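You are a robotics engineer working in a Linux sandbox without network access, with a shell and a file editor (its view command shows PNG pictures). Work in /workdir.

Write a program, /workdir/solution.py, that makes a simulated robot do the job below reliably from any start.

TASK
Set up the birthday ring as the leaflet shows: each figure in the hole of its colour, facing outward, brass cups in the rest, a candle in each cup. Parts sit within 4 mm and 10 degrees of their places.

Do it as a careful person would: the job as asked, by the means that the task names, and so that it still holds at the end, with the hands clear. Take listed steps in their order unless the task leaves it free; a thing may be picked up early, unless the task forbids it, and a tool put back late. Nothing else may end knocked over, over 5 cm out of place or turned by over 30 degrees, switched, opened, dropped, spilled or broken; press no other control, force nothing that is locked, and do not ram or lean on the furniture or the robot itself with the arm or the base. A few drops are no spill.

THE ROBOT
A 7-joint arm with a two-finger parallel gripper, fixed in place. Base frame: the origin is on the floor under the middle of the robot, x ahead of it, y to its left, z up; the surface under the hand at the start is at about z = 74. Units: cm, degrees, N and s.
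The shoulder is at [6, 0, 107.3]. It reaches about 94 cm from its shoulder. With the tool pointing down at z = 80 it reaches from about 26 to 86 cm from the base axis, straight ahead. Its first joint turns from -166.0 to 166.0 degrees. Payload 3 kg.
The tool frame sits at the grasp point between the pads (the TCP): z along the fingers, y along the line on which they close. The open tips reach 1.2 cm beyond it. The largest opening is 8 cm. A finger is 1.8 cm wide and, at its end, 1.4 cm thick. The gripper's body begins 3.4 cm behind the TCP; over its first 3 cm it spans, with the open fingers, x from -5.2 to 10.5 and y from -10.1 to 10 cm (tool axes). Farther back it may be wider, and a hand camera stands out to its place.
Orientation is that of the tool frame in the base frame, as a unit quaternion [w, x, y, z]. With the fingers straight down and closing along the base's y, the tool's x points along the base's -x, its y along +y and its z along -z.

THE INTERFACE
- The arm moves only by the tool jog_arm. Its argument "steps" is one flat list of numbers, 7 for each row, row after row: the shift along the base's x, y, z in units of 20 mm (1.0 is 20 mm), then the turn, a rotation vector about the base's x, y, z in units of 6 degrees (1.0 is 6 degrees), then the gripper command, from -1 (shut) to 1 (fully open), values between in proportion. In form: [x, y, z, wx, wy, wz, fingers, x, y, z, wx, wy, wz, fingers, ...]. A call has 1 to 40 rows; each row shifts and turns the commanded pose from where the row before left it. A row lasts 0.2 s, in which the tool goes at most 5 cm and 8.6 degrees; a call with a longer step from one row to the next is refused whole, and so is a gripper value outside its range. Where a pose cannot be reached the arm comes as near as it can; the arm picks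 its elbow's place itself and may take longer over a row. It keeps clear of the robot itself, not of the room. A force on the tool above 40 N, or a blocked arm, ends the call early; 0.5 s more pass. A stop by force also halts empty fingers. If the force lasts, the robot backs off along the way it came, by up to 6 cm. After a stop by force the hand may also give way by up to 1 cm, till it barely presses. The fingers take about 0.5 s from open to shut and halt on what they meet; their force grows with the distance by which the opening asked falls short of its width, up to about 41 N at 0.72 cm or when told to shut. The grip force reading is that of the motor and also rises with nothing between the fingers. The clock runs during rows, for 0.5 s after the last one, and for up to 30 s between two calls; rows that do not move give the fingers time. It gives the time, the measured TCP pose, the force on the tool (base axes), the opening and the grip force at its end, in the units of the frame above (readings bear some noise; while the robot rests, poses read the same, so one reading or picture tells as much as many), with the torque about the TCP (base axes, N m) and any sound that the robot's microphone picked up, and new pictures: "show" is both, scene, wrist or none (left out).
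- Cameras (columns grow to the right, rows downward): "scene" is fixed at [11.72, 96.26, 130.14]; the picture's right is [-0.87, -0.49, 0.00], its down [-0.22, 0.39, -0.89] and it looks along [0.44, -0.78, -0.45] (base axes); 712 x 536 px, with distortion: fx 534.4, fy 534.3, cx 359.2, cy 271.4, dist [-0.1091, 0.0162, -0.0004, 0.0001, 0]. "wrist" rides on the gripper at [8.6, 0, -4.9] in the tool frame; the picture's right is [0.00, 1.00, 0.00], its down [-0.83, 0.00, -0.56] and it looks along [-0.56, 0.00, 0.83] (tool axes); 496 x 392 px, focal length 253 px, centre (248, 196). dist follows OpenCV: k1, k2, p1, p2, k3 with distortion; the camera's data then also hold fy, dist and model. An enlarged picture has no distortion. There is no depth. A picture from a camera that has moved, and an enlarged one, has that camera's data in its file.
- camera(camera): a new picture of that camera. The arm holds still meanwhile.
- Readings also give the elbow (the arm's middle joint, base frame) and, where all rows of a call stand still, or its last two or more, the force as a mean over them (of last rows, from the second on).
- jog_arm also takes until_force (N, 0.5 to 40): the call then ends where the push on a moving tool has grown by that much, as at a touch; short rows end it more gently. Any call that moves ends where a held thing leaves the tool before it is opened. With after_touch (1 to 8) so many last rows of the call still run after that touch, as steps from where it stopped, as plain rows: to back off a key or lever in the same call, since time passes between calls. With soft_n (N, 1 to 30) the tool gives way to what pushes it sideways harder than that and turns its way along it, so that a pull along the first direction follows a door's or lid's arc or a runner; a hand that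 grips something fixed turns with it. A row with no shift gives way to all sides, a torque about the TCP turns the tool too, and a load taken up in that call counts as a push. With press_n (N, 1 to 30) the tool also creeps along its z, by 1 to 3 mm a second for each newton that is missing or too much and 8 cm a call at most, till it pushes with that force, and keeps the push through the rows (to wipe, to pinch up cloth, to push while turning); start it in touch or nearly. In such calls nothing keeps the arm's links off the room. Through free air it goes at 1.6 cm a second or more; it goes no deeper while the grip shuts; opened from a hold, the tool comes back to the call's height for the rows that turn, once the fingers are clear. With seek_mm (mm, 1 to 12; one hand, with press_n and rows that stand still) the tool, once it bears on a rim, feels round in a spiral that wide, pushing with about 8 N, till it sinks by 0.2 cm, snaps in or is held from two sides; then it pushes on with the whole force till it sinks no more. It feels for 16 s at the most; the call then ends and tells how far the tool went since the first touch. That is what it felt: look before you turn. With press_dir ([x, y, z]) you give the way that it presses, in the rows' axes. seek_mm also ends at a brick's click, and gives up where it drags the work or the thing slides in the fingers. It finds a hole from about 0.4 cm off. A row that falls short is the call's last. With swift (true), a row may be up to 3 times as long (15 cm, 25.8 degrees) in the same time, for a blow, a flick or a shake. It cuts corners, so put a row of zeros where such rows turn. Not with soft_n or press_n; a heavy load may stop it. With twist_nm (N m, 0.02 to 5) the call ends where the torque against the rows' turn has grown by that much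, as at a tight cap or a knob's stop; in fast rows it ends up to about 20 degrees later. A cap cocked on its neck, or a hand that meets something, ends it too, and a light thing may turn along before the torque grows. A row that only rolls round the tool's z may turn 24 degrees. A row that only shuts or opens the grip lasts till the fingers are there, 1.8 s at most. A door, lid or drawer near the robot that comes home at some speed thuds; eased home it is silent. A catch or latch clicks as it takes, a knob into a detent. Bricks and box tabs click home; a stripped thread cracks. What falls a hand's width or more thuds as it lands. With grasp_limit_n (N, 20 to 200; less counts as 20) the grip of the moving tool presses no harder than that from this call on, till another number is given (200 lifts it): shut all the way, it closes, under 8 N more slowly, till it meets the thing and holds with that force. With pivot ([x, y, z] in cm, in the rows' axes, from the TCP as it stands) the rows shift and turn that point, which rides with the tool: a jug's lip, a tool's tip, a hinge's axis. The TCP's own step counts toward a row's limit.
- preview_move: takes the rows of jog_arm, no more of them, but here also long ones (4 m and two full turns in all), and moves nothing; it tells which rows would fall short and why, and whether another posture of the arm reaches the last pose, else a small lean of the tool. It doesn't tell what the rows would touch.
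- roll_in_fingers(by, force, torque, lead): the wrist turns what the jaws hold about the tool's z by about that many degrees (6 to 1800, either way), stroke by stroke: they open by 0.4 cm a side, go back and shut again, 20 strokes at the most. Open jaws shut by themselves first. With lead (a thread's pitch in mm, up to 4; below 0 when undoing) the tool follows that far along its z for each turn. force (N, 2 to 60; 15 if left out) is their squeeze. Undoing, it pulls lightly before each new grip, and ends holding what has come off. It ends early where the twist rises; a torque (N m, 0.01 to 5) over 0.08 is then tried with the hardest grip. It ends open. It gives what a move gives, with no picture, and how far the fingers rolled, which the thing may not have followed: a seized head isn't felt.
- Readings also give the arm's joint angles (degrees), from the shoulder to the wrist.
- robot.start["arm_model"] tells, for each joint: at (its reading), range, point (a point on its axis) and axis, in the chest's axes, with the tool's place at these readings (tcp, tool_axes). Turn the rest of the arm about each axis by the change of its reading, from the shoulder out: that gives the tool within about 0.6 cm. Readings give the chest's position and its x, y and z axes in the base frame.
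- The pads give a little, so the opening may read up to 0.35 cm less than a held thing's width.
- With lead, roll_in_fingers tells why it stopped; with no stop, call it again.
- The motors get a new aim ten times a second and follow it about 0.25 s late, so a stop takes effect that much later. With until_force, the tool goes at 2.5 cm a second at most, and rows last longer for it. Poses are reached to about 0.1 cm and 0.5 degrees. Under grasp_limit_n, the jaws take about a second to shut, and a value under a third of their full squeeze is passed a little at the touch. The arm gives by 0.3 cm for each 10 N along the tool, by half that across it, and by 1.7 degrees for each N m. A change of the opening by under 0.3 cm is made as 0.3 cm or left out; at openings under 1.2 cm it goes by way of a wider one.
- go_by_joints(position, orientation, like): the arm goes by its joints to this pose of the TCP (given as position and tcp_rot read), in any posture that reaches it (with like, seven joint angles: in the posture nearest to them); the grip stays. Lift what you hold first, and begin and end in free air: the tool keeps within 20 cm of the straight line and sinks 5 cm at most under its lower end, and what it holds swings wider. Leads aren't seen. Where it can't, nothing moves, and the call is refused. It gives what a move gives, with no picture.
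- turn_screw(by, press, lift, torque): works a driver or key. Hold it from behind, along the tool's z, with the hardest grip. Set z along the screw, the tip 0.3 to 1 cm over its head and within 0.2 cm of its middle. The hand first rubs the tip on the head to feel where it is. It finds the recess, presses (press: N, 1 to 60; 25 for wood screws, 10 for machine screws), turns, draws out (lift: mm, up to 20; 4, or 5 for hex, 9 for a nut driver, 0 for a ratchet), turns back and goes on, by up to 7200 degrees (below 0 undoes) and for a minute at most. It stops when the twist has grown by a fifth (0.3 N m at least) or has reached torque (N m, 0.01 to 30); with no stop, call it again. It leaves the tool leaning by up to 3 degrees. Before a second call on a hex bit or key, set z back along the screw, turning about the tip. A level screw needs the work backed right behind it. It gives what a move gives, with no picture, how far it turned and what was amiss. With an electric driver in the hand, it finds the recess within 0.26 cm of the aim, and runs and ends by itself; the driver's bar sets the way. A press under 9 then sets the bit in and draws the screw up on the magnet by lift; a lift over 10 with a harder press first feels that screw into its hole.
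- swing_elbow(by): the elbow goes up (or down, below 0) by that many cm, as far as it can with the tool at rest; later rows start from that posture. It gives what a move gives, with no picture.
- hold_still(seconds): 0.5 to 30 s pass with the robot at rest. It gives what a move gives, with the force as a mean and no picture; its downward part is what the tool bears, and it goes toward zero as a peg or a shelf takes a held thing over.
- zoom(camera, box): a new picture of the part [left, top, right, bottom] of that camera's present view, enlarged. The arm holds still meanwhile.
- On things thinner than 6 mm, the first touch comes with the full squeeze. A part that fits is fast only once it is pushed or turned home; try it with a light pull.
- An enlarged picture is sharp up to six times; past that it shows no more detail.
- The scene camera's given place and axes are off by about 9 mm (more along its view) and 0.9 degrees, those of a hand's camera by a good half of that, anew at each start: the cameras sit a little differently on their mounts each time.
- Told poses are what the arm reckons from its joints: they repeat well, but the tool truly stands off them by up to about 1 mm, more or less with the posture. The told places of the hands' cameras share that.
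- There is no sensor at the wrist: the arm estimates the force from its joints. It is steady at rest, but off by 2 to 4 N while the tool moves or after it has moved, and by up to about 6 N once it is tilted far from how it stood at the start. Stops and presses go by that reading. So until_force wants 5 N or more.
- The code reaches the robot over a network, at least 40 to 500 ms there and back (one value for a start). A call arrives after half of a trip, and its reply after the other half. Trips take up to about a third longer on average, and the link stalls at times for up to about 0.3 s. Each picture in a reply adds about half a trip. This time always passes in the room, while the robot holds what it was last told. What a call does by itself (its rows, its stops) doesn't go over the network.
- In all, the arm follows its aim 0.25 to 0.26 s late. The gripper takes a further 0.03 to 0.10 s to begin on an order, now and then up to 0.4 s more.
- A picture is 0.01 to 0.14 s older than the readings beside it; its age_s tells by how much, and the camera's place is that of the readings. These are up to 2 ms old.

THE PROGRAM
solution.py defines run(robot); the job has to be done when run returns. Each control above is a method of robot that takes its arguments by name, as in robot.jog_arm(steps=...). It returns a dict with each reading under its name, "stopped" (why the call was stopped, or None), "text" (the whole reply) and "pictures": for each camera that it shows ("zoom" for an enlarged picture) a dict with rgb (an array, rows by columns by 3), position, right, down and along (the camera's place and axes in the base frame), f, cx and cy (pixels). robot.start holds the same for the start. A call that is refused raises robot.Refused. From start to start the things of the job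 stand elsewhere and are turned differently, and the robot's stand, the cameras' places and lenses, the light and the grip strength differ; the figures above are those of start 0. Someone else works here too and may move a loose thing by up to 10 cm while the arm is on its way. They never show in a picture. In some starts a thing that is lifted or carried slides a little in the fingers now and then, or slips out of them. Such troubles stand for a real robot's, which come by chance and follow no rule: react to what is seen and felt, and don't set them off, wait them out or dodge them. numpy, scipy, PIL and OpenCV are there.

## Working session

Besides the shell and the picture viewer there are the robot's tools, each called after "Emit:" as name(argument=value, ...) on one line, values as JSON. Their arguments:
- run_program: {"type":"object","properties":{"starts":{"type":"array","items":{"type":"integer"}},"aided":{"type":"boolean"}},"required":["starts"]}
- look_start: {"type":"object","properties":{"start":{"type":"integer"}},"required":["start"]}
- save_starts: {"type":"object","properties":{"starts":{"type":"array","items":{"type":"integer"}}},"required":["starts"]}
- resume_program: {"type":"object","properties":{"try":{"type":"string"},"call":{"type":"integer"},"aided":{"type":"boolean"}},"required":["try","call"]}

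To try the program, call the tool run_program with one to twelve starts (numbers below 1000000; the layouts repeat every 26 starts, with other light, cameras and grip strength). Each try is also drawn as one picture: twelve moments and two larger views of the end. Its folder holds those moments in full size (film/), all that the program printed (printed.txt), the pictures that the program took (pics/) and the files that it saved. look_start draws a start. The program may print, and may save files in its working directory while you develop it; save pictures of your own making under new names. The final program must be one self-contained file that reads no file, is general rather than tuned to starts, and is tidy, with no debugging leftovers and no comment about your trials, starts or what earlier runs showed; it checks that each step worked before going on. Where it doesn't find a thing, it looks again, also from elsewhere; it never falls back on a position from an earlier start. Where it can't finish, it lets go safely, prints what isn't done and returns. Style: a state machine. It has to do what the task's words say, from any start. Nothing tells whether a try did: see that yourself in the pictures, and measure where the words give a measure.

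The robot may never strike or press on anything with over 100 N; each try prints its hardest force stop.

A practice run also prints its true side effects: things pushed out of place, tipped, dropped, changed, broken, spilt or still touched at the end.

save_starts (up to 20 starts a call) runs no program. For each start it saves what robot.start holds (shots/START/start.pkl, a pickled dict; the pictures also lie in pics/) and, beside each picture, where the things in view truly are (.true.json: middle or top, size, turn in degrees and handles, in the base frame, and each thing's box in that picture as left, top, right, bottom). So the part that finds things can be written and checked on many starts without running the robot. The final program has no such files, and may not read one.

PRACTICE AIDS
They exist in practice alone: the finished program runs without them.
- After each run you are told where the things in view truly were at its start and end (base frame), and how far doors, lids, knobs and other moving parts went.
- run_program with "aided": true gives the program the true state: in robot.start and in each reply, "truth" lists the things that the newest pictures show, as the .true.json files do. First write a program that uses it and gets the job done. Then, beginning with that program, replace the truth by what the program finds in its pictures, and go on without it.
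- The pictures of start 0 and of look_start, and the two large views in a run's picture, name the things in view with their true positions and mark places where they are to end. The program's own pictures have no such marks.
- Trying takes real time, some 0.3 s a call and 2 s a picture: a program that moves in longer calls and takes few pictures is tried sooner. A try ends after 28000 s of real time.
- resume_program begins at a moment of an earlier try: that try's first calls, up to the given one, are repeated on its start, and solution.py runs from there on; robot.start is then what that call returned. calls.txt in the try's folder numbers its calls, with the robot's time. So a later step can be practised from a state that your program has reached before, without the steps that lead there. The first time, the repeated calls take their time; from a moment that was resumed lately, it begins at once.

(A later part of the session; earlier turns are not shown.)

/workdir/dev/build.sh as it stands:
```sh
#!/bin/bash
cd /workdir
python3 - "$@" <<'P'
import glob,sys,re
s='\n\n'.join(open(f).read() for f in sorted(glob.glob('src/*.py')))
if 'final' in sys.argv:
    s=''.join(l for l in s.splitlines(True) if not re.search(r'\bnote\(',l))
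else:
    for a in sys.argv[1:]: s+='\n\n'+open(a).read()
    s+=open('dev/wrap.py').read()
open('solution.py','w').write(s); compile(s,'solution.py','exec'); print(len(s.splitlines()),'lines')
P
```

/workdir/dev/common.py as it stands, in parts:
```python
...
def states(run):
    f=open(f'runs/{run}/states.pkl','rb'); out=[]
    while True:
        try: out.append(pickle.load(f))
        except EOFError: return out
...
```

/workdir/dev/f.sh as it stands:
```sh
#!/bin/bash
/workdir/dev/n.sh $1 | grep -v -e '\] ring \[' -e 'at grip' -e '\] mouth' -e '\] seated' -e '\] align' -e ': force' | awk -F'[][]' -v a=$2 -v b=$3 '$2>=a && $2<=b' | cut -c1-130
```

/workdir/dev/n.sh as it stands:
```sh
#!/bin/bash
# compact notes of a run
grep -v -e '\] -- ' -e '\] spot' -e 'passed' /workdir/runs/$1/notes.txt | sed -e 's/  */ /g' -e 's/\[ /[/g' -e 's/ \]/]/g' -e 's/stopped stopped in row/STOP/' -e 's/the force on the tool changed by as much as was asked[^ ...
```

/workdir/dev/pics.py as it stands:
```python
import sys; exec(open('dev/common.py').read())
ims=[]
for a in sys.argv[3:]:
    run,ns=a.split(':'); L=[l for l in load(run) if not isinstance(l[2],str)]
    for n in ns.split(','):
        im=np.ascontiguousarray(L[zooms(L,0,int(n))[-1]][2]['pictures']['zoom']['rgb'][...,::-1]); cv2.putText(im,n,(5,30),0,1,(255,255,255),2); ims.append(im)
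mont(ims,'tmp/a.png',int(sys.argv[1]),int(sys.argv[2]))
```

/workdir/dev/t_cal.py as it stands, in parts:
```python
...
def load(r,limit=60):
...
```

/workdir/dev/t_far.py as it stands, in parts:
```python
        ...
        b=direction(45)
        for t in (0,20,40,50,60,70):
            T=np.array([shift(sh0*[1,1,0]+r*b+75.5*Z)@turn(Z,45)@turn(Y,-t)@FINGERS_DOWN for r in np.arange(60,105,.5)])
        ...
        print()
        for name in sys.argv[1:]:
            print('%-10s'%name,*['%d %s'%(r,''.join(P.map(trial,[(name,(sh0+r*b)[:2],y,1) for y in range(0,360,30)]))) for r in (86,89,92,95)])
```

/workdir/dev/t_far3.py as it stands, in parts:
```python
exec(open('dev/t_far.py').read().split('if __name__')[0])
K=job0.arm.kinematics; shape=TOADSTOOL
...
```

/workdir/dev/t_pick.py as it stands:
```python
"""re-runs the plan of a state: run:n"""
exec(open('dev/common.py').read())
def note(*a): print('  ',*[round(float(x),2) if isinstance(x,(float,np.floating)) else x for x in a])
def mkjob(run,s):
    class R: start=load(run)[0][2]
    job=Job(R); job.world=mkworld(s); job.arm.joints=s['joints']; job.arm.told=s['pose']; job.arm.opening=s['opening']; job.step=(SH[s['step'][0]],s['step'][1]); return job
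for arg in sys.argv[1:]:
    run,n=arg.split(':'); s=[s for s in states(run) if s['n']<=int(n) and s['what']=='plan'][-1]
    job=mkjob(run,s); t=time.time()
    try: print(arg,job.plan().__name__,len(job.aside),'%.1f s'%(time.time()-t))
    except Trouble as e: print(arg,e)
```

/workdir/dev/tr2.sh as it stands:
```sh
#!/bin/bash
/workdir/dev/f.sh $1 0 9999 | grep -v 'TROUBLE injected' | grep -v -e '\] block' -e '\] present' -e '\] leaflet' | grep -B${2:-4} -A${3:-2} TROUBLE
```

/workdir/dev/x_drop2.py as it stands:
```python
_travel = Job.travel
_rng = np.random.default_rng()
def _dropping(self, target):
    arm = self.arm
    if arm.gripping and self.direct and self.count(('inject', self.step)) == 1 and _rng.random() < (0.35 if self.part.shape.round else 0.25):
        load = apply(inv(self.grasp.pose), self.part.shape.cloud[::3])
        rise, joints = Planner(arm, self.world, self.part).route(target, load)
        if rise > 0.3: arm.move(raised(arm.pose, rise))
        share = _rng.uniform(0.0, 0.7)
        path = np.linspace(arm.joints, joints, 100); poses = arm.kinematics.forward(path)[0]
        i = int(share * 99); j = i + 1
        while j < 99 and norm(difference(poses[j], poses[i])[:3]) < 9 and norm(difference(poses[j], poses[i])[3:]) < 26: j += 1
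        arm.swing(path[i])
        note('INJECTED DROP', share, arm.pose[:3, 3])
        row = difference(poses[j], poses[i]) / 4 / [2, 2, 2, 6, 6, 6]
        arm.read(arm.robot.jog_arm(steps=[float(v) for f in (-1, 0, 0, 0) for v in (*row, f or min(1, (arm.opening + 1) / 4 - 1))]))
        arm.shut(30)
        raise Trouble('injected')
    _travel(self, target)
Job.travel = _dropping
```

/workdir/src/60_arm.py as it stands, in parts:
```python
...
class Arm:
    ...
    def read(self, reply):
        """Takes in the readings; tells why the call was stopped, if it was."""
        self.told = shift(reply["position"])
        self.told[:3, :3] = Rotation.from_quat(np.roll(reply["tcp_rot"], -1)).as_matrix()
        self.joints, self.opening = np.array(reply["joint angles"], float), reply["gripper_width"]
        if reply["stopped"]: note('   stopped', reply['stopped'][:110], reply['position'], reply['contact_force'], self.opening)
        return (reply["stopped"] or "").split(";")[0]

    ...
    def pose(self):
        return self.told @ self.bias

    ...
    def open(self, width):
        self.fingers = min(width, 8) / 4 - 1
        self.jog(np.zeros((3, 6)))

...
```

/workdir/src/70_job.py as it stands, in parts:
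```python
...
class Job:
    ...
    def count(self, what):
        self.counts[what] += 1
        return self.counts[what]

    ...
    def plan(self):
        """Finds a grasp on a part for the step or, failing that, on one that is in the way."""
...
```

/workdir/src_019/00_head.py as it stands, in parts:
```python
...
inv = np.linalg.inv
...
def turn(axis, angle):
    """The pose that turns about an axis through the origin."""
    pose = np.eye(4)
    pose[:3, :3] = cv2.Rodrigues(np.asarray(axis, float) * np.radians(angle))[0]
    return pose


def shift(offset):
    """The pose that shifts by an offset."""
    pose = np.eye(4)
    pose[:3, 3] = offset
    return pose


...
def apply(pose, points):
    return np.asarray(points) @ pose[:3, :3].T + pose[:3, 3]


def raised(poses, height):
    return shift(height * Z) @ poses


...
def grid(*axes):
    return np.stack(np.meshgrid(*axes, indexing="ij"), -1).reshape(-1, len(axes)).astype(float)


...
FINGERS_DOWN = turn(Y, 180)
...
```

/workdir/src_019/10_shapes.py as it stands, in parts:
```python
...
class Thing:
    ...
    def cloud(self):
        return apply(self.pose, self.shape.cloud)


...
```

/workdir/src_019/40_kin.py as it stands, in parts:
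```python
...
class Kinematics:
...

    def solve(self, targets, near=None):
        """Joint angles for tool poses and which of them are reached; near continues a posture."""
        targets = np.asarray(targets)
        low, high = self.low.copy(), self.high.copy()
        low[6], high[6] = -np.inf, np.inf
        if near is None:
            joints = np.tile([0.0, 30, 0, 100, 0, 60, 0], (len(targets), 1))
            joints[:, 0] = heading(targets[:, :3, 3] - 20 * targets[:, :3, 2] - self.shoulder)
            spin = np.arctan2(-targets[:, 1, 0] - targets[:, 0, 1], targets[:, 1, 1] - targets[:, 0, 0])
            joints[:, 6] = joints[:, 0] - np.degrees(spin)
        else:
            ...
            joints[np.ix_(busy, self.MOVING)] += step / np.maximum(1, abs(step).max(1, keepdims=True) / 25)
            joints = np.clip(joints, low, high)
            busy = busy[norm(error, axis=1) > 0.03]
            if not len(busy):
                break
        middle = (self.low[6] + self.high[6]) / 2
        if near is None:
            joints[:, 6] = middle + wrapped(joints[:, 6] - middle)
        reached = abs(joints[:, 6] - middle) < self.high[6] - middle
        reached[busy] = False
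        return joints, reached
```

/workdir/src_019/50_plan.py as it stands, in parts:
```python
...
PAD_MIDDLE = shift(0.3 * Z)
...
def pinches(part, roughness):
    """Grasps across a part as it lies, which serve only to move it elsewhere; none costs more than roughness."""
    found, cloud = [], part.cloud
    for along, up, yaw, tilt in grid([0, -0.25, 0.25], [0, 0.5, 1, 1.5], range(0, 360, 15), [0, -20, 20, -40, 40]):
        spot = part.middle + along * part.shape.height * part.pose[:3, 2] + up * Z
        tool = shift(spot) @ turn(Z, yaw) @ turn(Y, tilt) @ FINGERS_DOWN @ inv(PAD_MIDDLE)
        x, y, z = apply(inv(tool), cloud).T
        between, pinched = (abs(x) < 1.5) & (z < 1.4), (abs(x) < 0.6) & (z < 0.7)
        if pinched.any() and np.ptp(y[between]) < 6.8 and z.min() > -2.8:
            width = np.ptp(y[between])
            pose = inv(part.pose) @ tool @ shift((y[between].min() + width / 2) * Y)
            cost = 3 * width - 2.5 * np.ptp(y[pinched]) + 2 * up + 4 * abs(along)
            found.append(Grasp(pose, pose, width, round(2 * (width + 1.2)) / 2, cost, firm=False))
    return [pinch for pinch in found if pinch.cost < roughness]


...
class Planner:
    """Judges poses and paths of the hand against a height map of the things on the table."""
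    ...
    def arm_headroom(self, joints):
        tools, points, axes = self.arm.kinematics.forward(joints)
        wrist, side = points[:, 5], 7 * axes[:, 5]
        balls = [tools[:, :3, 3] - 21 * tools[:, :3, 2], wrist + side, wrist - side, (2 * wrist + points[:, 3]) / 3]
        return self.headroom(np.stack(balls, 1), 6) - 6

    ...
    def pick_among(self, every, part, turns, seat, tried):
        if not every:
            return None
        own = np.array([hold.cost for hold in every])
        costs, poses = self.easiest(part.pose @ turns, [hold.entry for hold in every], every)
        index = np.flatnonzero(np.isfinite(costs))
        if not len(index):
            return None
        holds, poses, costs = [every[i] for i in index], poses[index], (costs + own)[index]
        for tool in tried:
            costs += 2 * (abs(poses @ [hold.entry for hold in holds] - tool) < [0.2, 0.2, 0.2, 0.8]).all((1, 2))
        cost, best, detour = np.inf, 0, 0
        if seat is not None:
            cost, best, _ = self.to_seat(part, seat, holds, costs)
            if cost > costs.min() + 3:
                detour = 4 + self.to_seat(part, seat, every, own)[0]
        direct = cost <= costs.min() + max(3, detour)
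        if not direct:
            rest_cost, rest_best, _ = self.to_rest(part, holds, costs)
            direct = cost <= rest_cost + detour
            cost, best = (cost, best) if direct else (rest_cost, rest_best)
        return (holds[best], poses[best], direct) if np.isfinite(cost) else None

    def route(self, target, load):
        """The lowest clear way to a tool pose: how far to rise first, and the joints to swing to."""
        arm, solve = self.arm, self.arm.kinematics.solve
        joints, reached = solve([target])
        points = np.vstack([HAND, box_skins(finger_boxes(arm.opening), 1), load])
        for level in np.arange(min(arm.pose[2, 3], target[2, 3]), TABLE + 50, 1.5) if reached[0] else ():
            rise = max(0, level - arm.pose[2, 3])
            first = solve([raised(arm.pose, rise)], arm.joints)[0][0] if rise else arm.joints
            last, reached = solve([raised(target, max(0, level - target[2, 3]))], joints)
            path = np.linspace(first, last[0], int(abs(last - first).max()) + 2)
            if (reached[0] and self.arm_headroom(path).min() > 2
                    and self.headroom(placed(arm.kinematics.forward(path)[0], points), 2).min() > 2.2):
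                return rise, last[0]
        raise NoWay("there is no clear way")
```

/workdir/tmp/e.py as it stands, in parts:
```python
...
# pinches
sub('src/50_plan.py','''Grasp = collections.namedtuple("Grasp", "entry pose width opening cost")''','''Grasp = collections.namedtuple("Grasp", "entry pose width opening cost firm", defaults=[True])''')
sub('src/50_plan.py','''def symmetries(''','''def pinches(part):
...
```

```bash
cd /workdir && python3 - <<'P'
def sub(f,a,b):
    s=open(f).read(); assert s.count(a)==1,(a,s.count(a)); open(f,'w').write(s.replace(a,b))
f='src/50_plan.py'
sub(f,'''    found, cloud = [], part.cloud
    for along, up, yaw, tilt in grid([0, -0.25, 0.25], [0, 0.5, 1, 1.5], range(0, 360, 15), [0, -20, 20, -40, 40]):
        spot = part.middle + along * part.shape.height * part.pose[:3, 2] + up * Z
        tool = shift(spot) @ turn(Z, yaw) @ turn(Y, tilt) @ FINGERS_DOWN @ inv(PAD_MIDDLE)
''','''    found, cloud, quarter = [], part.cloud, part.shape.height / 4 * part.pose[:3, 2]
    spots = [(part.middle, 0), (part.middle - quarter, 1), (part.middle + quarter, 1)]
    spots += [(apply(part.pose, z * Z), 2 - z) for z in (0.2, -0.4)]  # its foot may be all that is within reach
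    for (spot, extra), (up, yaw, tilt) in itertools.product(
            spots, grid([0, 0.5, 1, 1.5], range(0, 360, 15), [0, -22, 22, -44, 44])):
        tool = shift(spot + up * Z) @ turn(Z, yaw) @ turn(Y, tilt) @ FINGERS_DOWN @ inv(PAD_MIDDLE)
''')
sub(f,'+ 2 * up + 4 * abs(along)','+ 2 * up + extra')
s=open('dev/t_far.py').read()
a=s.index("        for t in (0,20"); b=s.index("        for name in sys")
open('dev/t_far.py','w').write((s[:a]+s[b:]).replace('(86,89,92,95)','(89,91,92)'))
P
OMP_NUM_THREADS=1 timeout 550 python3 -u dev/t_far.py toadstool star; dev/build.sh; python3 - <<'P'
L=[l.split() for l in open('/workdir/runs/025_start7805/calls.txt')]
print(' '.join(n+name[0] for n,t,_,name in L[125:160]))
P
```

```text
7805 ['.', 'p']
toadstool  89 rrpFFFFrFFFr 91 ...pFFr..... 92 ....pp......
star       89 rrrFFFFFFFFr 91 ...pFrr..F.. 92 ...rppr.....
1771 lines
126h 127z 128j 129h 130z 131j 132j 133j 134h 135z 136j 137g 138g 139j 140j 141j 142h 143z 144j 145j 146j 147j 148j 149g 150h 151z 152g 153h 154z 155g 156h 157z 158j 159j 160g
```

Emit:
resume_program(try="025_start7805", call=150)

```text
start 7805: the program crashed; ended at 267 s after 0 calls; force stops 0; side effects: none; picture: runs/026_start7805/film.png
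truly, at the start (base frame, cm): birthday ring middle [62.7, 19.2, 75.0], turned 86.0 degrees; wooden number middle [72.1, 40.1, 77.9], turned 89.0 degrees; wooden tree middle [43.9, 36.2, 77.9], turned -103.0 degrees; wooden toadstool middle [74.7, 54.2, 77.2], turned -36.0 degrees; wooden heart middle [73.1, 45.6, 77.3], turned 179.0 degrees; wooden star middle [65.7, 65.0, 77.5], turned 66.0 degrees; brass cup middle [44.7, 2.9, 75.6], turned 173.0 degrees; beeswax candle middle [64.4, 0.7, 79.0], turned -90.0 degrees; brass cup middle [59.7, -25.0, 75.6], turned -40.0 degrees; beeswax candle middle [64.4, -5.1, 79.0], turned -90.0 degrees; brass cup middle [75.1, -2.6, 75.6], turned -66.0 degrees; beeswax candle middle [64.4, -10.9, 79.0], turned -90.0 degrees; brass cup middle [74.7, -16.1, 75.6], turned 43.0 degrees; beeswax candle middle [64.4, -16.7, 79.0], turned -90.0 degrees; candle block middle [60.6, -8.0, 75.0], turned -90.0 degrees
truly, at the end (base frame, cm): birthday ring middle [62.7, 19.2, 75.0], turned 86.0 degrees; wooden number middle [72.1, 40.1, 77.9], turned 89.0 degrees; wooden tree middle [53.5, 23.2, 78.5], turned -114.0 degrees; wooden toadstool middle [77.5, 58.2, 75.0], turned -31.0 degrees; wooden heart middle [63.7, 9.2, 77.9], turned 6.0 degrees; wooden star middle [53.1, 16.4, 78.1], turned 106.0 degrees; brass cup middle [44.7, 2.9, 75.6], turned 173.0 degrees; beeswax candle middle [64.4, 0.7, 79.0], turned -90.0 degrees; brass cup middle [59.7, -25.0, 75.6], turned -40.0 degrees; beeswax candle middle [64.4, -5.1, 79.0], turned -90.0 degrees; brass cup middle [75.1, -2.6, 75.6], turned -66.0 degrees; beeswax candle middle [64.4, -10.9, 79.0], turned -90.0 degrees; brass cup middle [74.7, -16.1, 75.6], turned 43.0 degrees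; beeswax candle middle [64.4, -16.7, 79.0], turned -90.0 degrees; figure block middle [60.5, 47.0, 75.0], turned -90.0 degrees; leaflet middle [92.5, 27.6, 87.3], turned -96.0 degrees
Traceback (most recent call last):
  File "solution.py", line 1756, in run
    _run(_px)
    ~~~~^^^^^
  File "solution.py", line 1729, in run
    Job(robot).run()
    ~~~^^^^^^^
  File "solution.py", line 1762, in _init
    _job = self; _Job_init(self, robot)
                 ~~~~~~~~~^^^^^^^^^^^^^
  File "solution.py", line 1348, in __init__
    self.robot, self.arm, self.world = robot, Arm(robot), None
                                              ~~~^^^^^^^
  File "solution.py", line 1243, in __init__
    self.lens = View(robot.start["pictures"]["wrist"], self.mount, self.gains, self.opening)
                     ~~~~~~~~~~~~~~~~~~~~~~~^^^^^^^^^
KeyError: 'wrist'
```

```bash
cd /workdir && python3 - <<'P'
import pickle,numpy as np
st=pickle.load(open('runs/020_start5231/log.pkl','rb'))[2]
m={k:np.asarray(v).tolist() for k,v in st['arm_model'].items()}
open('dev/x_resume.py','w').write('''_plain_run = run
def run(robot):
    robot.start = dict(robot.start); robot.start.setdefault('arm_model', %r)
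    robot.start['pictures'] = robot.camera(camera='wrist')['pictures']
    _plain_run(robot)
''' % m)
P
dev/build.sh dev/x_resume.py
```

```text
1778 lines
```

Emit:
resume_program(try="025_start7805", call=150)

```text
start 7805: the program ran to its end; ended at 1214 s after 569 calls; force stops 0; side effects: none; picture: runs/027_start7805/film.png
truly, at the start (base frame, cm): birthday ring middle [62.7, 19.2, 75.0], turned 86.0 degrees; wooden number middle [72.1, 40.1, 77.9], turned 89.0 degrees; wooden tree middle [43.9, 36.2, 77.9], turned -103.0 degrees; wooden toadstool middle [74.7, 54.2, 77.2], turned -36.0 degrees; wooden heart middle [73.1, 45.6, 77.3], turned 179.0 degrees; wooden star middle [65.7, 65.0, 77.5], turned 66.0 degrees; brass cup middle [44.7, 2.9, 75.6], turned 173.0 degrees; beeswax candle middle [64.4, 0.7, 79.0], turned -90.0 degrees; brass cup middle [59.7, -25.0, 75.6], turned -40.0 degrees; beeswax candle middle [64.4, -5.1, 79.0], turned -90.0 degrees; brass cup middle [75.1, -2.6, 75.6], turned -66.0 degrees; beeswax candle middle [64.4, -10.9, 79.0], turned -90.0 degrees; brass cup middle [74.7, -16.1, 75.6], turned 43.0 degrees; beeswax candle middle [64.4, -16.7, 79.0], turned -90.0 degrees; candle block middle [60.6, -8.0, 75.0], turned -90.0 degrees
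truly, at the end (base frame, cm): birthday ring middle [62.7, 19.2, 75.0], turned 86.0 degrees; wooden number middle [72.6, 18.0, 78.5], turned 86.0 degrees; wooden tree middle [53.5, 23.2, 78.5], turned -114.0 degrees; wooden toadstool middle [77.5, 58.2, 75.0], turned -31.0 degrees; wooden heart middle [63.7, 9.2, 77.9], turned 6.0 degrees; wooden star middle [53.1, 16.4, 78.1], turned 106.0 degrees; brass cup middle [70.8, 25.1, 76.2], turned -137.0 degrees; beeswax candle middle [70.8, 25.1, 80.8], turned -69.0 degrees; brass cup middle [57.1, 10.9, 76.2], turned 1.0 degrees; beeswax candle middle [58.3, 28.2, 80.8], turned -64.0 degrees; brass cup middle [69.9, 12.3, 76.2], turned -5.0 degrees; beeswax candle middle [57.1, 10.9, 80.8], turned -63.0 degrees; brass cup middle [58.3, 28.2, 76.2], turned 89.0 degrees; beeswax candle middle [70.0, 12.2, 80.8], turned -59.0 degrees; candle block middle [60.6, -8.0, 75.0], turned -90.0 degrees; leaflet middle [92.5, 27.6, 87.3], turned -96.0 degrees
approach: there is no clear way
approach: there is no clear way
approach: there is no clear way
approach: there is no clear way
approach: there is no clear way
approach: there is no clear way
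approach: there is no clear way
approach: there is no clear way
approach: there is no clear way
approach: there is no clear way
approach: there is no clear way
approach: there is no clear way
approach: there is no clear way
approach: there is no clear way
approach: there is no clear way
approach: there is no clear way
approach: there is no clear way
carry: stopped in row 4: the held thing left the tool
approach: the cup is not seen where it was
carry: stopped in row 6: the held thing left the tool
Not done: toadstool at hole 3
```

```bash
cd /workdir && dev/n.sh 027_start7805 | grep -e 'toadstool' | head -3; cat > dev/t_far4.py <<'P'
exec(open('dev/t_pick.py').read().split('for arg')[0])
run='027_start7805'; s=[s for s in states(run) if s['what']=='plan'][0]
job=mkjob(run,s); job.plan(); K=job.arm.kinematics; part=job.part
tool=part.pose@job.grasp.entry; over=raised(tool,part.cloud[:,2].max()+4.3-tool[2,3])
J,ok=K.solve([tool]); print(tool[:3,3],J.round(),ok); J,ok=K.solve([over]); print(over[:3,3],J.round(),ok)
for h in (1.5,3,6,12,20): 
    A,ok=K.solve([raised(over,h)],J); print(h,A.round(),ok,Planner(job.arm,job.world).arm_headroom(A))
P
OMP_NUM_THREADS=1 python3 dev/t_far4.py
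```

```text
[59] found toadstool 0.86 [77.64 58.27 75.1] 98.21 149.43 False
[59] plan toadstool [77.64 58.27 75.1] 98.21 [2.04 3. 6.91 0.] tilt 44.0 140.22 False
[71] found toadstool 0.93 [77.61 58.23 75.1] 98.17 148.46 FalseTraceback (most recent call last):
  File "/workdir/dev/t_far4.py", line 3, in <module>
    job=mkjob(run,s); job.plan(); K=job.arm.kinematics; part=job.part
  File "<string>", line 6, in mkjob
  File "src/70_job.py", line 16, in __init__
    self.robot, self.arm, self.world = robot, Arm(robot), None
                                              ~~~^^^^^^^
  File "src/60_arm.py", line 20, in __init__
    self.lens = View(robot.start["pictures"]["wrist"], self.mount, self.gains, self.opening)
                     ~~~~~~~~~~~~~~~~~~~~~~~^^^^^^^^^
KeyError: 'wrist'
```

```bash
cd /workdir && sed -i "s/job=mkjob(run,s); job.plan()/job=mkjob('020_start5231',s); job.plan()/" dev/t_far4.py && OMP_NUM_THREADS=1 python3 dev/t_far4.py 2>&1 | tail -9
```

```text
   plan toadstool [77.64 58.27 75.1 ] 98.21 [2.04 3.   6.91 0.  ] tilt 44.0 140.22 False
[75.45 55.26 76.33] [[  39.   87.    0.   37.   19.   12. -202.]] [ True]
[75.45 55.26 80.89] [[  40.   77.    0.   50.   22.   10. -205.]] [False]
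1.5 [[  40.   74.    0.   53.   22.   10. -205.]] [False] [7.5]
3 [[  40.   72.    0.   55.   21.   10. -205.]] [ True] [9.01]
6 [[  40.   67.    0.   59.   20.   11. -204.]] [ True] [12.05]
12 [[  39.   60.    0.   63.   17.   14. -201.]] [ True] [18.16]
20 [[  39.   53.    0.   64.   13.   20. -197.]] [ True] [26.34]
```

```bash
cd /workdir && python3 - <<'P'
def sub(f,a,b):
    s=open(f).read(); assert s.count(a)==1,(a,s.count(a)); open(f,'w').write(s.replace(a,b))
f='src/40_kin.py'
sub(f,'''    def solve(self, targets, near=None):
        """Joint angles for tool poses and which of them are reached; near continues a posture."""
''','''    def solve(self, targets, near=None, leeway=0):
        """Joint angles for tool poses and which of them are reached.

        With near, they continue that posture; leeway lets the last joint go that much nearer to its stops.
        """
''')
sub(f,'< self.high[6] - middle\n','< self.high[6] - middle + leeway\n')
f='src/50_plan.py'
sub(f,'arm, solve = self.arm, self.arm.kinematics.solve\n','arm, solve = self.arm, functools.partial(self.arm.kinematics.solve, leeway=3)\n')
sub(f,'''        index = np.flatnonzero(np.isfinite(costs))
        if not len(index):
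            return None
        holds, poses, costs = [every[i] for i in index], poses[index], (costs + own)[index]
        for tool in tried:
            costs += 2 * (abs(poses @ [hold.entry for hold in holds] - tool) < [0.2, 0.2, 0.2, 0.8]).all((1, 2))
''','''        entries = poses @ [hold.entry for hold in every]
        repeats = sum((abs(entries - tool) < [0.2, 0.2, 0.2, 0.8]).all((1, 2)) for tool in tried)
        index = np.flatnonzero(np.isfinite(costs) & (repeats < 3))
        if not len(index):
            return None
        holds, poses, costs = [every[i] for i in index], poses[index], (costs + own + 2 * repeats)[index]
''')
P
dev/build.sh dev/x_resume.py
```

```text
1781 lines
```

Emit:
resume_program(try="025_start7805", call=150)

```text
start 7805: the program ran to its end; ended at 979 s after 404 calls; force stops 0; side effects: none; picture: runs/028_start7805/film.png
truly, at the start (base frame, cm): birthday ring middle [62.7, 19.2, 75.0], turned 86.0 degrees; wooden number middle [72.1, 40.1, 77.9], turned 89.0 degrees; wooden tree middle [43.9, 36.2, 77.9], turned -103.0 degrees; wooden toadstool middle [74.7, 54.2, 77.2], turned -36.0 degrees; wooden heart middle [73.1, 45.6, 77.3], turned 179.0 degrees; wooden star middle [65.7, 65.0, 77.5], turned 66.0 degrees; brass cup middle [44.7, 2.9, 75.6], turned 173.0 degrees; beeswax candle middle [64.4, 0.7, 79.0], turned -90.0 degrees; brass cup middle [59.7, -25.0, 75.6], turned -40.0 degrees; beeswax candle middle [64.4, -5.1, 79.0], turned -90.0 degrees; brass cup middle [75.1, -2.6, 75.6], turned -66.0 degrees; beeswax candle middle [64.4, -10.9, 79.0], turned -90.0 degrees; brass cup middle [74.7, -16.1, 75.6], turned 43.0 degrees; beeswax candle middle [64.4, -16.7, 79.0], turned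 -90.0 degrees; candle block middle [60.6, -8.0, 75.0], turned -90.0 degrees
truly, at the end (base frame, cm): birthday ring middle [62.7, 19.2, 75.0], turned 86.0 degrees; wooden number middle [72.7, 18.0, 78.5], turned 86.0 degrees; wooden tree middle [53.5, 23.2, 78.5], turned -114.0 degrees; wooden toadstool middle [65.1, 28.9, 77.8], turned -14.0 degrees; wooden heart middle [63.7, 9.2, 77.9], turned 6.0 degrees; wooden star middle [53.1, 16.4, 78.1], turned 106.0 degrees; brass cup middle [70.7, 25.0, 76.2], turned -92.0 degrees; beeswax candle middle [70.7, 25.0, 80.8], turned -69.0 degrees; brass cup middle [69.9, 12.3, 76.2], turned 139.0 degrees; beeswax candle middle [58.3, 28.2, 80.8], turned -64.0 degrees; brass cup middle [58.3, 28.2, 76.2], turned -25.0 degrees; beeswax candle middle [57.1, 10.9, 80.8], turned -64.0 degrees; brass cup middle [57.1, 10.9, 76.2], turned 44.0 degrees; beeswax candle middle [69.9, 12.3, 80.8], turned -58.0 degrees; candle block middle [60.6, -8.0, 75.0], turned -90.0 degrees; leaflet middle [92.5, 27.6, 87.3], turned -96.0 degrees
grip: stopped in row 6: the held thing left the tool
approach: the cup is not seen where it was
The ring is set up.
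```

```bash
cd /workdir && dev/tr2.sh 028_start7805 3 3 | head -8; dev/build.sh dev/x_drop2.py
```

```text
[61] pre 0.91 [-0.07 -0.07 -0.02 -0.55 0.44 -0.26]
[63] width 1.53 2.03
[64] STOP 6: the held thing left the tool; the commanded pose is now the measured one [75.3, 55.3, 79.32] [0.8, -1.8, 1.5] 0.0
[64] TROUBLE stopped in row 6: the held thing left the tool
[76] found toadstool 0.95 [77.45 57.6 75.11] 98.33 141.75 False
[76] plan toadstool [77.45 57.6 75.11] 98.33 [2.14 3.5 5.01 0.] tilt 44.0 141.88 False
[83] pre 0.9 [-0.03 -0.09 -0.03 -0.35 0.31 0.07]
--
1796 lines
```

Emit:
run_program(starts=[601,603,606,609,613,616,618,620], aided=true)

```text
start 601: the program ran to its end; ended at 871 s after 535 calls; force stops 0; side effects: none; picture: runs/029_start601/film.png
truly, at the start (base frame, cm): birthday ring middle [52.9, 45.8, 75.0], turned -44.0 degrees; wooden number middle [22.8, 39.5, 77.9], turned -59.0 degrees; wooden tree middle [46.5, 65.3, 77.9], turned -71.0 degrees; wooden toadstool middle [30.3, 77.5, 77.2], turned -45.0 degrees; wooden heart middle [17.7, 71.1, 77.3], turned -47.0 degrees; wooden star middle [36.1, 33.0, 77.5], turned 170.0 degrees; brass cup middle [41.0, 26.0, 75.6], turned -153.0 degrees; beeswax candle middle [66.2, 31.8, 79.0], turned -45.0 degrees; brass cup middle [69.6, 35.4, 75.6], turned 115.0 degrees; beeswax candle middle [70.3, 27.7, 79.0], turned -45.0 degrees; brass cup middle [41.0, 17.7, 75.6], turned 9.0 degrees; beeswax candle middle [74.4, 23.6, 79.0], turned -45.0 degrees; brass cup middle [84.9, 16.2, 75.6], turned 40.0 degrees; beeswax candle middle [78.5, 19.5, 79.0], turned -45.0 degrees; figure block middle [27.4, 62.9, 75.0], turned -35.0 degrees
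truly, at the end (base frame, cm): birthday ring middle [52.9, 45.8, 75.0], turned -44.0 degrees; wooden number middle [45.6, 38.9, 78.5], turned -44.0 degrees; wooden tree middle [61.9, 50.2, 78.5], turned 114.0 degrees; wooden toadstool middle [58.8, 37.7, 77.8], turned -144.0 degrees; wooden heart middle [44.6, 51.4, 77.9], turned -124.0 degrees; wooden star middle [57.0, 54.9, 78.1], turned 158.0 degrees; brass cup middle [62.6, 43.4, 76.2], turned -137.0 degrees; beeswax candle middle [52.2, 35.9, 80.8], turned -31.0 degrees; brass cup middle [52.2, 35.9, 76.2], turned 127.0 degrees; beeswax candle middle [62.6, 43.3, 80.8], turned -44.0 degrees; brass cup middle [50.2, 55.4, 76.2], turned 10.0 degrees; beeswax candle middle [50.2, 55.4, 80.8], turned -14.0 degrees; brass cup middle [43.0, 44.8, 76.2], turned 119.0 degrees; beeswax candle middle [43.0, 44.8, 80.8], turned -9.0 degrees; leaflet middle [67.5, 69.5, 87.3], turned -51.0 degrees; candle block middle [69.6, 23.0, 75.0], turned -45.0 degrees
carry: injected
grip: stopped in row 4: the held thing left the tool
carry: injected
carry: injected
The ring is set up.

start 603: the program ran to its end; ended at 1661 s after 1031 calls; force stops 0; side effects: none; picture: runs/029_start603/film.png
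truly, at the start (base frame, cm): birthday ring middle [62.7, 19.2, 75.0], turned 86.0 degrees; wooden number middle [72.1, 40.1, 77.9], turned 89.0 degrees; wooden tree middle [43.9, 36.2, 77.9], turned -103.0 degrees; wooden toadstool middle [74.7, 54.2, 77.2], turned -36.0 degrees; wooden heart middle [73.1, 45.6, 77.3], turned 179.0 degrees; wooden star middle [65.8, 65.0, 77.5], turned 66.0 degrees; brass cup middle [44.7, 2.9, 75.6], turned 173.0 degrees; beeswax candle middle [64.4, 0.7, 79.0], turned -90.0 degrees; brass cup middle [59.7, -25.0, 75.6], turned -40.0 degrees; beeswax candle middle [64.4, -5.1, 79.0], turned -90.0 degrees; brass cup middle [75.1, -2.6, 75.6], turned -66.0 degrees; beeswax candle middle [64.4, -10.9, 79.0], turned -90.0 degrees; brass cup middle [74.7, -16.2, 75.6], turned 43.0 degrees; beeswax candle middle [64.4, -16.7, 79.0], turned -90.0 degrees; figure block middle [60.5, 47.0, 75.0], turned -90.0 degrees
truly, at the end (base frame, cm): birthday ring middle [62.7, 19.2, 75.0], turned 86.0 degrees; wooden number middle [72.6, 17.9, 78.5], turned 86.0 degrees; wooden tree middle [53.6, 23.2, 78.5], turned -114.0 degrees; wooden toadstool middle [65.1, 28.9, 77.8], turned 166.0 degrees; wooden heart middle [63.8, 9.2, 77.9], turned 7.0 degrees; wooden star middle [53.1, 16.4, 78.1], turned 106.0 degrees; brass cup middle [69.8, 12.2, 76.2], turned -137.0 degrees; beeswax candle middle [69.8, 12.2, 80.8], turned 132.0 degrees; brass cup middle [57.1, 10.9, 76.2], turned -105.0 degrees; beeswax candle middle [70.8, 25.0, 80.8], turned -69.0 degrees; brass cup middle [70.8, 25.0, 76.2], turned -45.0 degrees; beeswax candle middle [58.3, 28.2, 80.8], turned -50.0 degrees; brass cup middle [58.3, 28.2, 76.2], turned 84.0 degrees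; beeswax candle middle [57.1, 10.8, 80.8], turned -65.0 degrees; candle block middle [60.6, -8.0, 75.0], turned -90.0 degrees; leaflet middle [92.5, 27.6, 87.3], turned -96.0 degrees
carry: injected
carry: injected
carry: injected
approach: the cup is not seen where it was
approach: the cup is not seen where it was
approach: the cup is not seen where it was
approach: the cup is not seen where it was
approach: the cup is not seen where it was
approach: the cup is not seen where it was
approach: the cup is not seen where it was
approach: the cup is not seen where it was
approach: the cup is not seen where it was
approach: the cup is not seen where it was
approach: the cup is not seen where it was
check: the cup is not seen where it was let go
carry: injected
The ring is set up.

start 606: the program ran to its end; ended at 1607 s after 887 calls; force stops 0; side effects: none; picture: runs/029_start606/film.png
truly, at the start (base frame, cm): birthday ring middle [68.6, 19.5, 75.0], turned -1.0 degrees; wooden number middle [74.4, 44.8, 77.9], turned 89.0 degrees; wooden tree middle [46.2, 25.1, 77.9], turned 22.0 degrees; wooden toadstool middle [50.6, 60.4, 77.2], turned -42.0 degrees; wooden heart middle [38.7, 38.2, 77.3], turned -151.0 degrees; wooden star middle [65.8, 60.8, 77.5], turned -163.0 degrees; brass cup middle [55.7, -27.0, 75.6], turned -45.0 degrees; beeswax candle middle [64.3, 0.7, 79.0], turned -90.0 degrees; brass cup middle [48.0, 0.5, 75.6], turned -101.0 degrees; beeswax candle middle [64.3, -5.1, 79.0], turned -90.0 degrees; brass cup middle [70.8, -20.9, 75.6], turned 137.0 degrees; beeswax candle middle [64.3, -10.9, 79.0], turned -90.0 degrees; brass cup middle [75.7, 0.3, 75.6], turned -131.0 degrees; beeswax candle middle [64.3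, -16.7, 79.0], turned -90.0 degrees; figure block middle [60.5, 47.0, 75.0], turned -90.0 degrees
truly, at the end (base frame, cm): birthday ring middle [68.0, 19.1, 75.0], turned 0.0 degrees; wooden number middle [67.6, 9.1, 78.5], turned 0.0 degrees; wooden tree middle [71.4, 28.5, 78.5], turned -19.0 degrees; wooden toadstool middle [85.7, 50.1, 75.0], turned -81.0 degrees; wooden heart middle [58.2, 17.4, 77.9], turned 100.0 degrees; wooden star middle [64.6, 28.5, 78.1], turned 20.0 degrees; brass cup middle [59.3, 24.1, 76.2], turned 45.0 degrees; beeswax candle middle [59.3, 24.0, 80.8], turned -59.0 degrees; brass cup middle [61.6, 11.4, 76.2], turned -111.0 degrees; beeswax candle middle [76.6, 24.2, 80.8], turned -59.0 degrees; brass cup middle [76.7, 24.1, 76.2], turned 139.0 degrees; beeswax candle middle [61.6, 11.4, 80.8], turned -61.0 degrees; brass cup middle [74.4, 11.4, 76.2], turned -121.0 degrees; beeswax candle middle [74.4, 11.4, 80.8], turned -64.0 degrees; leaflet middle [94.5, 15.9, 87.3], turned -92.0 degrees; candle block middle [60.5, -8.0, 75.0], turned -90.0 degrees
carry: injected
check: the tree is not seen where it was let go
carry: injected
plan: the hand cannot get at the toadstool
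plan: the hand cannot get at the toadstool
plan: the hand cannot get at the toadstool
plan: the hand cannot get at the toadstool
plan: the hand cannot get at the toadstool
plan: the hand cannot get at the toadstool
carry: injected
carry: injected
carry: injected
Not done: toadstool at hole 3

start 609: the program ran to its end; ended at 972 s after 577 calls; force stops 0; side effects: none; picture: runs/029_start609/film.png
truly, at the start (base frame, cm): birthday ring middle [66.1, 18.5, 75.0], turned -91.0 degrees; wooden number middle [71.1, 63.0, 77.9], turned -50.0 degrees; wooden tree middle [74.6, 40.2, 77.9], turned -24.0 degrees; wooden toadstool middle [47.3, 58.9, 77.2], turned -103.0 degrees; wooden heart middle [48.0, 49.8, 77.3], turned -18.0 degrees; wooden star middle [43.9, 42.1, 77.5], turned 126.0 degrees; brass cup middle [38.9, 3.0, 75.6], turned 23.0 degrees; beeswax candle middle [64.3, 0.7, 79.0], turned -90.0 degrees; brass cup middle [62.1, -26.3, 75.6], turned 49.0 degrees; beeswax candle middle [64.3, -5.1, 79.0], turned -90.0 degrees; brass cup middle [79.4, -6.0, 75.6], turned -98.0 degrees; beeswax candle middle [64.3, -10.9, 79.0], turned -90.0 degrees; brass cup middle [45.7, -6.0, 75.6], turned 67.0 degrees; beeswax candle middle [64.3, -16.7, 79.0], turned -90.0 degrees; candle block middle [60.5, -8.0, 75.0], turned -90.0 degrees
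truly, at the end (base frame, cm): birthday ring middle [66.1, 18.5, 75.0], turned -91.0 degrees; wooden number middle [56.1, 19.2, 78.5], turned -91.0 degrees; wooden tree middle [75.4, 14.8, 78.5], turned -112.0 degrees; wooden toadstool middle [64.1, 8.7, 77.8], turned 169.0 degrees; wooden heart middle [64.5, 28.4, 77.9], turned -171.0 degrees; wooden star middle [75.6, 21.7, 78.1], turned 108.0 degrees; brass cup middle [70.8, 9.7, 76.2], turned 36.0 degrees; beeswax candle middle [58.2, 12.2, 80.8], turned 62.0 degrees; brass cup middle [58.5, 25.0, 76.2], turned 143.0 degrees; beeswax candle middle [70.9, 9.7, 80.8], turned -76.0 degrees; brass cup middle [58.3, 12.2, 76.2], turned -164.0 degrees; beeswax candle middle [71.3, 27.0, 80.8], turned -124.0 degrees; brass cup middle [71.3, 27.0, 76.2], turned 52.0 degrees; beeswax candle middle [58.5, 25.0, 80.8], turned 98.0 degrees; leaflet middle [91.7, 24.5, 87.3], turned -85.0 degrees; candle block middle [60.5, -8.0, 75.0], turned -90.0 degrees
carry: injected
carry: injected
carry: injected
carry: injected
carry: injected
The ring is set up.

start 613: the program ran to its end; ended at 1220 s after 639 calls; force stops 0; side effects: none; picture: runs/029_start613/film.png
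truly, at the start (base frame, cm): birthday ring middle [69.3, 10.4, 75.0], turned -94.0 degrees; wooden number middle [77.7, 30.8, 77.9], turned 41.0 degrees; wooden tree middle [80.0, 39.9, 77.9], turned 19.0 degrees; wooden toadstool middle [46.7, 26.3, 77.2], turned 72.0 degrees; wooden heart middle [72.3, 51.6, 77.3], turned -158.0 degrees; wooden star middle [41.7, 37.3, 77.5], turned -106.0 degrees; brass cup middle [46.7, -34.0, 75.6], turned -100.0 degrees; beeswax candle middle [66.7, -8.2, 79.0], turned -89.0 degrees; brass cup middle [52.6, -13.4, 75.6], turned 77.0 degrees; beeswax candle middle [66.8, -14.0, 79.0], turned -89.0 degrees; brass cup middle [76.2, -32.6, 75.6], turned 133.0 degrees; beeswax candle middle [67.0, -19.8, 79.0], turned -89.0 degrees; brass cup middle [46.7, -22.7, 75.6], turned -136.0 degrees; beeswax candle middle [67.1, -25.6, 79.0], turned -89.0 degrees; figure block middle [60.5, 37.0, 75.0], turned -90.0 degrees
truly, at the end (base frame, cm): birthday ring middle [69.3, 10.4, 75.0], turned -94.0 degrees; wooden number middle [59.4, 11.6, 78.5], turned -94.0 degrees; wooden tree middle [78.5, 6.3, 78.5], turned 66.0 degrees; wooden toadstool middle [67.0, 0.7, 77.8], turned -14.0 degrees; wooden heart middle [68.3, 20.4, 77.9], turned 5.0 degrees; wooden star middle [78.9, 13.2, 78.1], turned 106.0 degrees; brass cup middle [74.9, 18.7, 76.2], turned 19.0 degrees; beeswax candle middle [61.2, 4.6, 80.8], turned -82.0 degrees; brass cup middle [61.2, 4.5, 76.2], turned -127.0 degrees; beeswax candle middle [73.8, 1.5, 80.8], turned -78.0 degrees; brass cup middle [62.1, 17.3, 76.2], turned -106.0 degrees; beeswax candle middle [74.8, 18.7, 80.8], turned -63.0 degrees; brass cup middle [73.8, 1.4, 76.2], turned -81.0 degrees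; beeswax candle middle [62.2, 17.3, 80.8], turned -19.0 degrees; leaflet middle [95.4, 9.5, 87.3], turned -90.0 degrees; candle block middle [63.1, -17.0, 75.0], turned -89.0 degrees
carry: injected
carry: injected
approach: the cup is not seen where it was
carry: injected
check: the number is not seen where it was let go
The ring is set up.

start 616: the program ran to its end; ended at 878 s after 563 calls; force stops 0; side effects: none; picture: runs/029_start616/film.png
truly, at the start (base frame, cm): birthday ring middle [66.6, 19.6, 75.0], turned 6.0 degrees; wooden number middle [43.6, 41.4, 77.9], turned -81.0 degrees; wooden tree middle [46.1, 50.1, 77.9], turned 57.0 degrees; wooden toadstool middle [59.6, 67.6, 77.2], turned 34.0 degrees; wooden heart middle [65.0, 65.1, 75.0], turned 155.0 degrees; wooden star middle [80.2, 44.0, 77.5], turned 119.0 degrees; brass cup middle [44.9, 6.9, 75.6], turned -19.0 degrees; beeswax candle middle [69.3, 0.7, 79.0], turned -90.0 degrees; brass cup middle [75.1, -9.7, 75.6], turned -91.0 degrees; beeswax candle middle [69.3, -5.1, 79.0], turned -90.0 degrees; brass cup middle [76.0, 2.6, 75.6], turned -91.0 degrees; beeswax candle middle [69.3, -10.9, 79.0], turned -90.0 degrees; brass cup middle [78.1, -21.4, 75.6], turned 139.0 degrees; beeswax candle middle [69.3, -16.7, 79.0], turned -90.0 degrees; candle block middle [65.5, -8.0, 75.0], turned -90.0 degrees
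truly, at the end (base frame, cm): birthday ring middle [66.6, 19.7, 75.0], turned 6.0 degrees; wooden number middle [67.1, 9.6, 78.5], turned 6.0 degrees; wooden tree middle [69.1, 29.3, 78.5], turned -14.0 degrees; wooden toadstool middle [76.5, 18.9, 77.8], turned -95.0 degrees; wooden heart middle [57.0, 17.0, 77.9], turned -73.0 degrees; wooden star middle [62.3, 28.7, 78.1], turned -155.0 degrees; brass cup middle [73.7, 12.7, 76.2], turned -35.0 degrees; beeswax candle middle [73.7, 12.7, 80.8], turned -79.0 degrees; brass cup middle [74.7, 25.5, 76.2], turned -130.0 degrees; beeswax candle middle [74.6, 25.5, 80.8], turned -61.0 degrees; brass cup middle [61.0, 11.4, 76.2], turned -71.0 degrees; beeswax candle middle [57.4, 23.7, 80.8], turned -54.0 degrees; brass cup middle [57.4, 23.8, 76.2], turned 128.0 degrees; beeswax candle middle [61.0, 11.3, 80.8], turned -64.0 degrees; candle block middle [65.5, -8.0, 75.0], turned -90.0 degrees; leaflet middle [97.0, 28.3, 87.3], turned -91.0 degrees
carry: injected
carry: injected
carry: injected
carry: injected
carry: injected
The ring is set up.

start 618: the program ran to its end; ended at 861 s after 548 calls; force stops 0; side effects: none; picture: runs/029_start618/film.png
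truly, at the start (base frame, cm): birthday ring middle [49.1, 61.7, 75.0], turned -48.0 degrees; wooden number middle [5.1, 84.0, 77.9], turned -37.0 degrees; wooden tree middle [30.0, 81.9, 77.9], turned -46.0 degrees; wooden toadstool middle [20.8, 56.7, 77.2], turned -54.0 degrees; wooden heart middle [41.8, 81.1, 77.3], turned 58.0 degrees; wooden star middle [9.7, 68.6, 75.0], turned -48.0 degrees; brass cup middle [53.7, 32.1, 75.6], turned 162.0 degrees; beeswax candle middle [59.1, 46.0, 79.0], turned -45.0 degrees; brass cup middle [46.5, 24.3, 75.6], turned 84.0 degrees; beeswax candle middle [63.2, 41.9, 79.0], turned -45.0 degrees; brass cup middle [37.0, 46.1, 75.6], turned -15.0 degrees; beeswax candle middle [67.3, 37.8, 79.0], turned -45.0 degrees; brass cup middle [74.2, 26.5, 75.6], turned -55.0 degrees; beeswax candle middle [71.4, 33.7, 79.0], turned -45.0 degrees
truly, at the end (base frame, cm): birthday ring middle [49.1, 61.7, 75.0], turned -48.0 degrees; wooden number middle [41.3, 55.4, 78.5], turned -48.0 degrees; wooden tree middle [58.4, 65.3, 78.5], turned -68.0 degrees; wooden toadstool middle [54.4, 53.2, 77.8], turned 32.0 degrees; wooden heart middle [41.2, 67.9, 77.9], turned 52.0 degrees; wooden star middle [53.9, 70.5, 78.1], turned 152.0 degrees; brass cup middle [47.1, 71.5, 76.2], turned -84.0 degrees; beeswax candle middle [47.7, 51.8, 80.8], turned -38.0 degrees; brass cup middle [58.6, 58.5, 76.2], turned -24.0 degrees; beeswax candle middle [58.6, 58.5, 80.8], turned -33.0 degrees; brass cup middle [47.7, 51.8, 76.2], turned -26.0 degrees; beeswax candle middle [47.1, 71.5, 80.8], turned -78.0 degrees; brass cup middle [39.1, 61.3, 76.2], turned -166.0 degrees; beeswax candle middle [39.0, 61.3, 80.8], turned -15.0 degrees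; leaflet middle [70.9, 75.7, 87.3], turned -46.0 degrees; candle block middle [62.6, 37.1, 75.0], turned -45.0 degrees
carry: injected
carry: injected
approach: the cup is not seen where it was
The ring is set up.

start 620: the program ran to its end; ended at 1793 s after 868 calls; force stops 0; side effects: none; picture: runs/029_start620/film.png
truly, at the start (base frame, cm): birthday ring middle [52.3, -39.9, 75.0], turned -135.0 degrees; wooden number middle [74.2, -1.3, 77.9], turned -127.0 degrees; wooden tree middle [56.0, -8.9, 77.9], turned 39.0 degrees; wooden toadstool middle [71.1, -32.5, 77.2], turned -34.0 degrees; wooden heart middle [52.6, -14.9, 77.3], turned 116.0 degrees; wooden star middle [88.0, -27.8, 77.5], turned 31.0 degrees; brass cup middle [43.4, -24.5, 75.6], turned 165.0 degrees; beeswax candle middle [38.9, -52.0, 79.0], turned -135.0 degrees; brass cup middle [41.9, -62.5, 75.6], turned -71.0 degrees; beeswax candle middle [34.8, -56.1, 79.0], turned -135.0 degrees; brass cup middle [24.4, -70.9, 75.6], turned -2.0 degrees; beeswax candle middle [30.7, -60.2, 79.0], turned -135.0 degrees; brass cup middle [28.7, -44.0, 75.6], turned 112.0 degrees; beeswax candle middle [26.6, -64.3, 79.0], turned -135.0 degrees; candle block middle [30.1, -55.5, 75.0], turned -135.0 degrees
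truly, at the end (base frame, cm): birthday ring middle [52.3, -39.9, 75.0], turned -135.0 degrees; wooden number middle [45.6, -32.6, 78.5], turned -135.0 degrees; wooden tree middle [56.6, -49.0, 78.5], turned 25.0 degrees; wooden toadstool middle [44.2, -45.7, 77.8], turned 125.0 degrees; wooden heart middle [58.0, -31.7, 77.9], turned 145.0 degrees; wooden star middle [61.4, -44.1, 78.1], turned 65.0 degrees; brass cup middle [51.4, -30.0, 76.2], turned -24.0 degrees; beeswax candle middle [51.4, -29.9, 80.8], turned 82.0 degrees; brass cup middle [62.0, -37.2, 76.2], turned 68.0 degrees; beeswax candle middle [42.3, -39.1, 80.8], turned -125.0 degrees; brass cup middle [49.8, -49.6, 76.2], turned -48.0 degrees; beeswax candle middle [49.8, -49.6, 80.8], turned -135.0 degrees; brass cup middle [42.4, -39.1, 76.2], turned 92.0 degrees; beeswax candle middle [62.0, -37.2, 80.8], turned 73.0 degrees; leaflet middle [69.0, -62.6, 87.3], turned -133.0 degrees; candle block middle [30.1, -55.5, 75.0], turned -135.0 degrees
carry: injected
carry: injected
carry: stopped in row 7: the held thing left the tool
carry: injected
carry: injected
carry: injected
check: the candle is not seen where it was let go
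carry: injected
approach: the candle is not seen where it was
The ring is set up.
```

```bash
cd /workdir && dev/build.sh final >/dev/null; dev/n.sh 029_start603 | grep -e 'found cup' -e 'plan cup' -e '\] pre' -e 'TROUBLE the cup' | awk '/found cup/||/plan cup/||p{print; p=/plan cup/}' | cut -c1-84 | sed -n '7,36p'; N=$(dev/n.sh 029_start603 | grep 'TROUBLE the cup is not seen where it was' | sed 's/\[\([0-9]*\)\].*/\1/' | sed -n '1p;2p;4p;7p' | tr '\n' ',' | sed 's/,$//'); python3 dev/pics.py 4 300 029_start603:$N
```

```text
[353] found cup 0.88 [56.49 5.37 75.64] 0.35 0.0 False
[353] plan cup [56.5 5.33 75.64] 179.7 [1.66 3. 3.65 0.] tilt 0.0 179.7 False
[358] pre 0.95 [-0.03 -0.05 0.04 0.06 -0.48 0.]
[358] plan cup [56.41 5.25 75.69] 0.88 [1.8 3. 2. 1.] tilt 0.88 0.0 True
[365] pre 0.52 [0.09 0.07 -0.04 -1.07 0.33 -0.01]
[376] found cup 0.85 [56.45 5.36 75.6] 0.41 -0.0 False
[376] plan cup [56.49 5.36 75.6] 179.6 [1.67 3. 3.66 0.] tilt 0.0 179.6 False
[381] pre 0.92 [-0.02 -0.08 0.1 0.11 -0.7 0.]
[381] plan cup [56.42 5.26 75.69] 0.85 [1.8 4.5 0. 1.] tilt 0.85 0.0 True
[388] pre 0.55 [0.06 0.05 -0.04 -0.84 0.03 -0.01]
[399] found cup 0.81 [56.44 5.33 75.62] 0.35 -0.0 False
[399] plan cup [56.49 5.35 75.61] 179.65 [1.67 3. 3.39 0.] tilt 0.0 179.65 False
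[405] pre 1.0 [0.04 -0.06 0.09 0.17 -0.1 0.]
[405] plan cup [56.58 5.16 75.7] 0.55 [1.8 3. 2. 1.] tilt 0.55 0.0 True
[412] pre 0.46 [-0.04 0.06 0.01 0.69 1.11 0.01]
[423] found cup 0.83 [56.44 5.37 75.64] 0.35 -0.0 False
[423] plan cup [56.48 5.36 75.65] 179.65 [1.67 3. 3.23 0.] tilt 22.0 157.69 False
[430] pre 0.96 [0.03 -0.03 0.06 0.2 -0.01 -0.]
[430] plan cup [56.58 5.4 75.65] 0.47 [1.8 4.5 0. 1.] tilt 5.22 5.0 True
[437] pre 0.52 [-0.07 -0.08 -0.03 -0.51 0.07 -0.]
[448] found cup 0.82 [56.47 5.35 75.62] 0.41 -0.0 False
[448] plan cup [56.51 5.36 75.62] 179.61 [1.67 3. 3.23 0.] tilt 22.0 157.7 False
[455] pre 0.77 [0.01 -0.08 0.09 0.17 0.06 -0.]
[475] found cup 0.88 [32.38 49.14 75.64] 0.62 0.0 False
[475] plan cup [75.11 -2.75 75.77] 0.67 [1.8 4.5 0. 1.] tilt 0.67 0.0 True
[482] pre 0.97 [-0.05 0.02 0.05 0.43 -0.24 -0.]
[501] plan cup [74.58 -16.25 75.84] 0.36 [1.8 4.5 0. 1.] tilt 0.36 0.0 True
[508] pre 0.98 [0.01 -0.01 -0.01 0.1 -0.06 -0.]
[527] plan cup [32.38 49.16 75.53] 1.01 [1.8 4.5 0. 1.] tilt 1.01 0.0 True
[534] pre 0.52 [-0.01 -0.04 0.01 0.02 -0.41 0.01]
```

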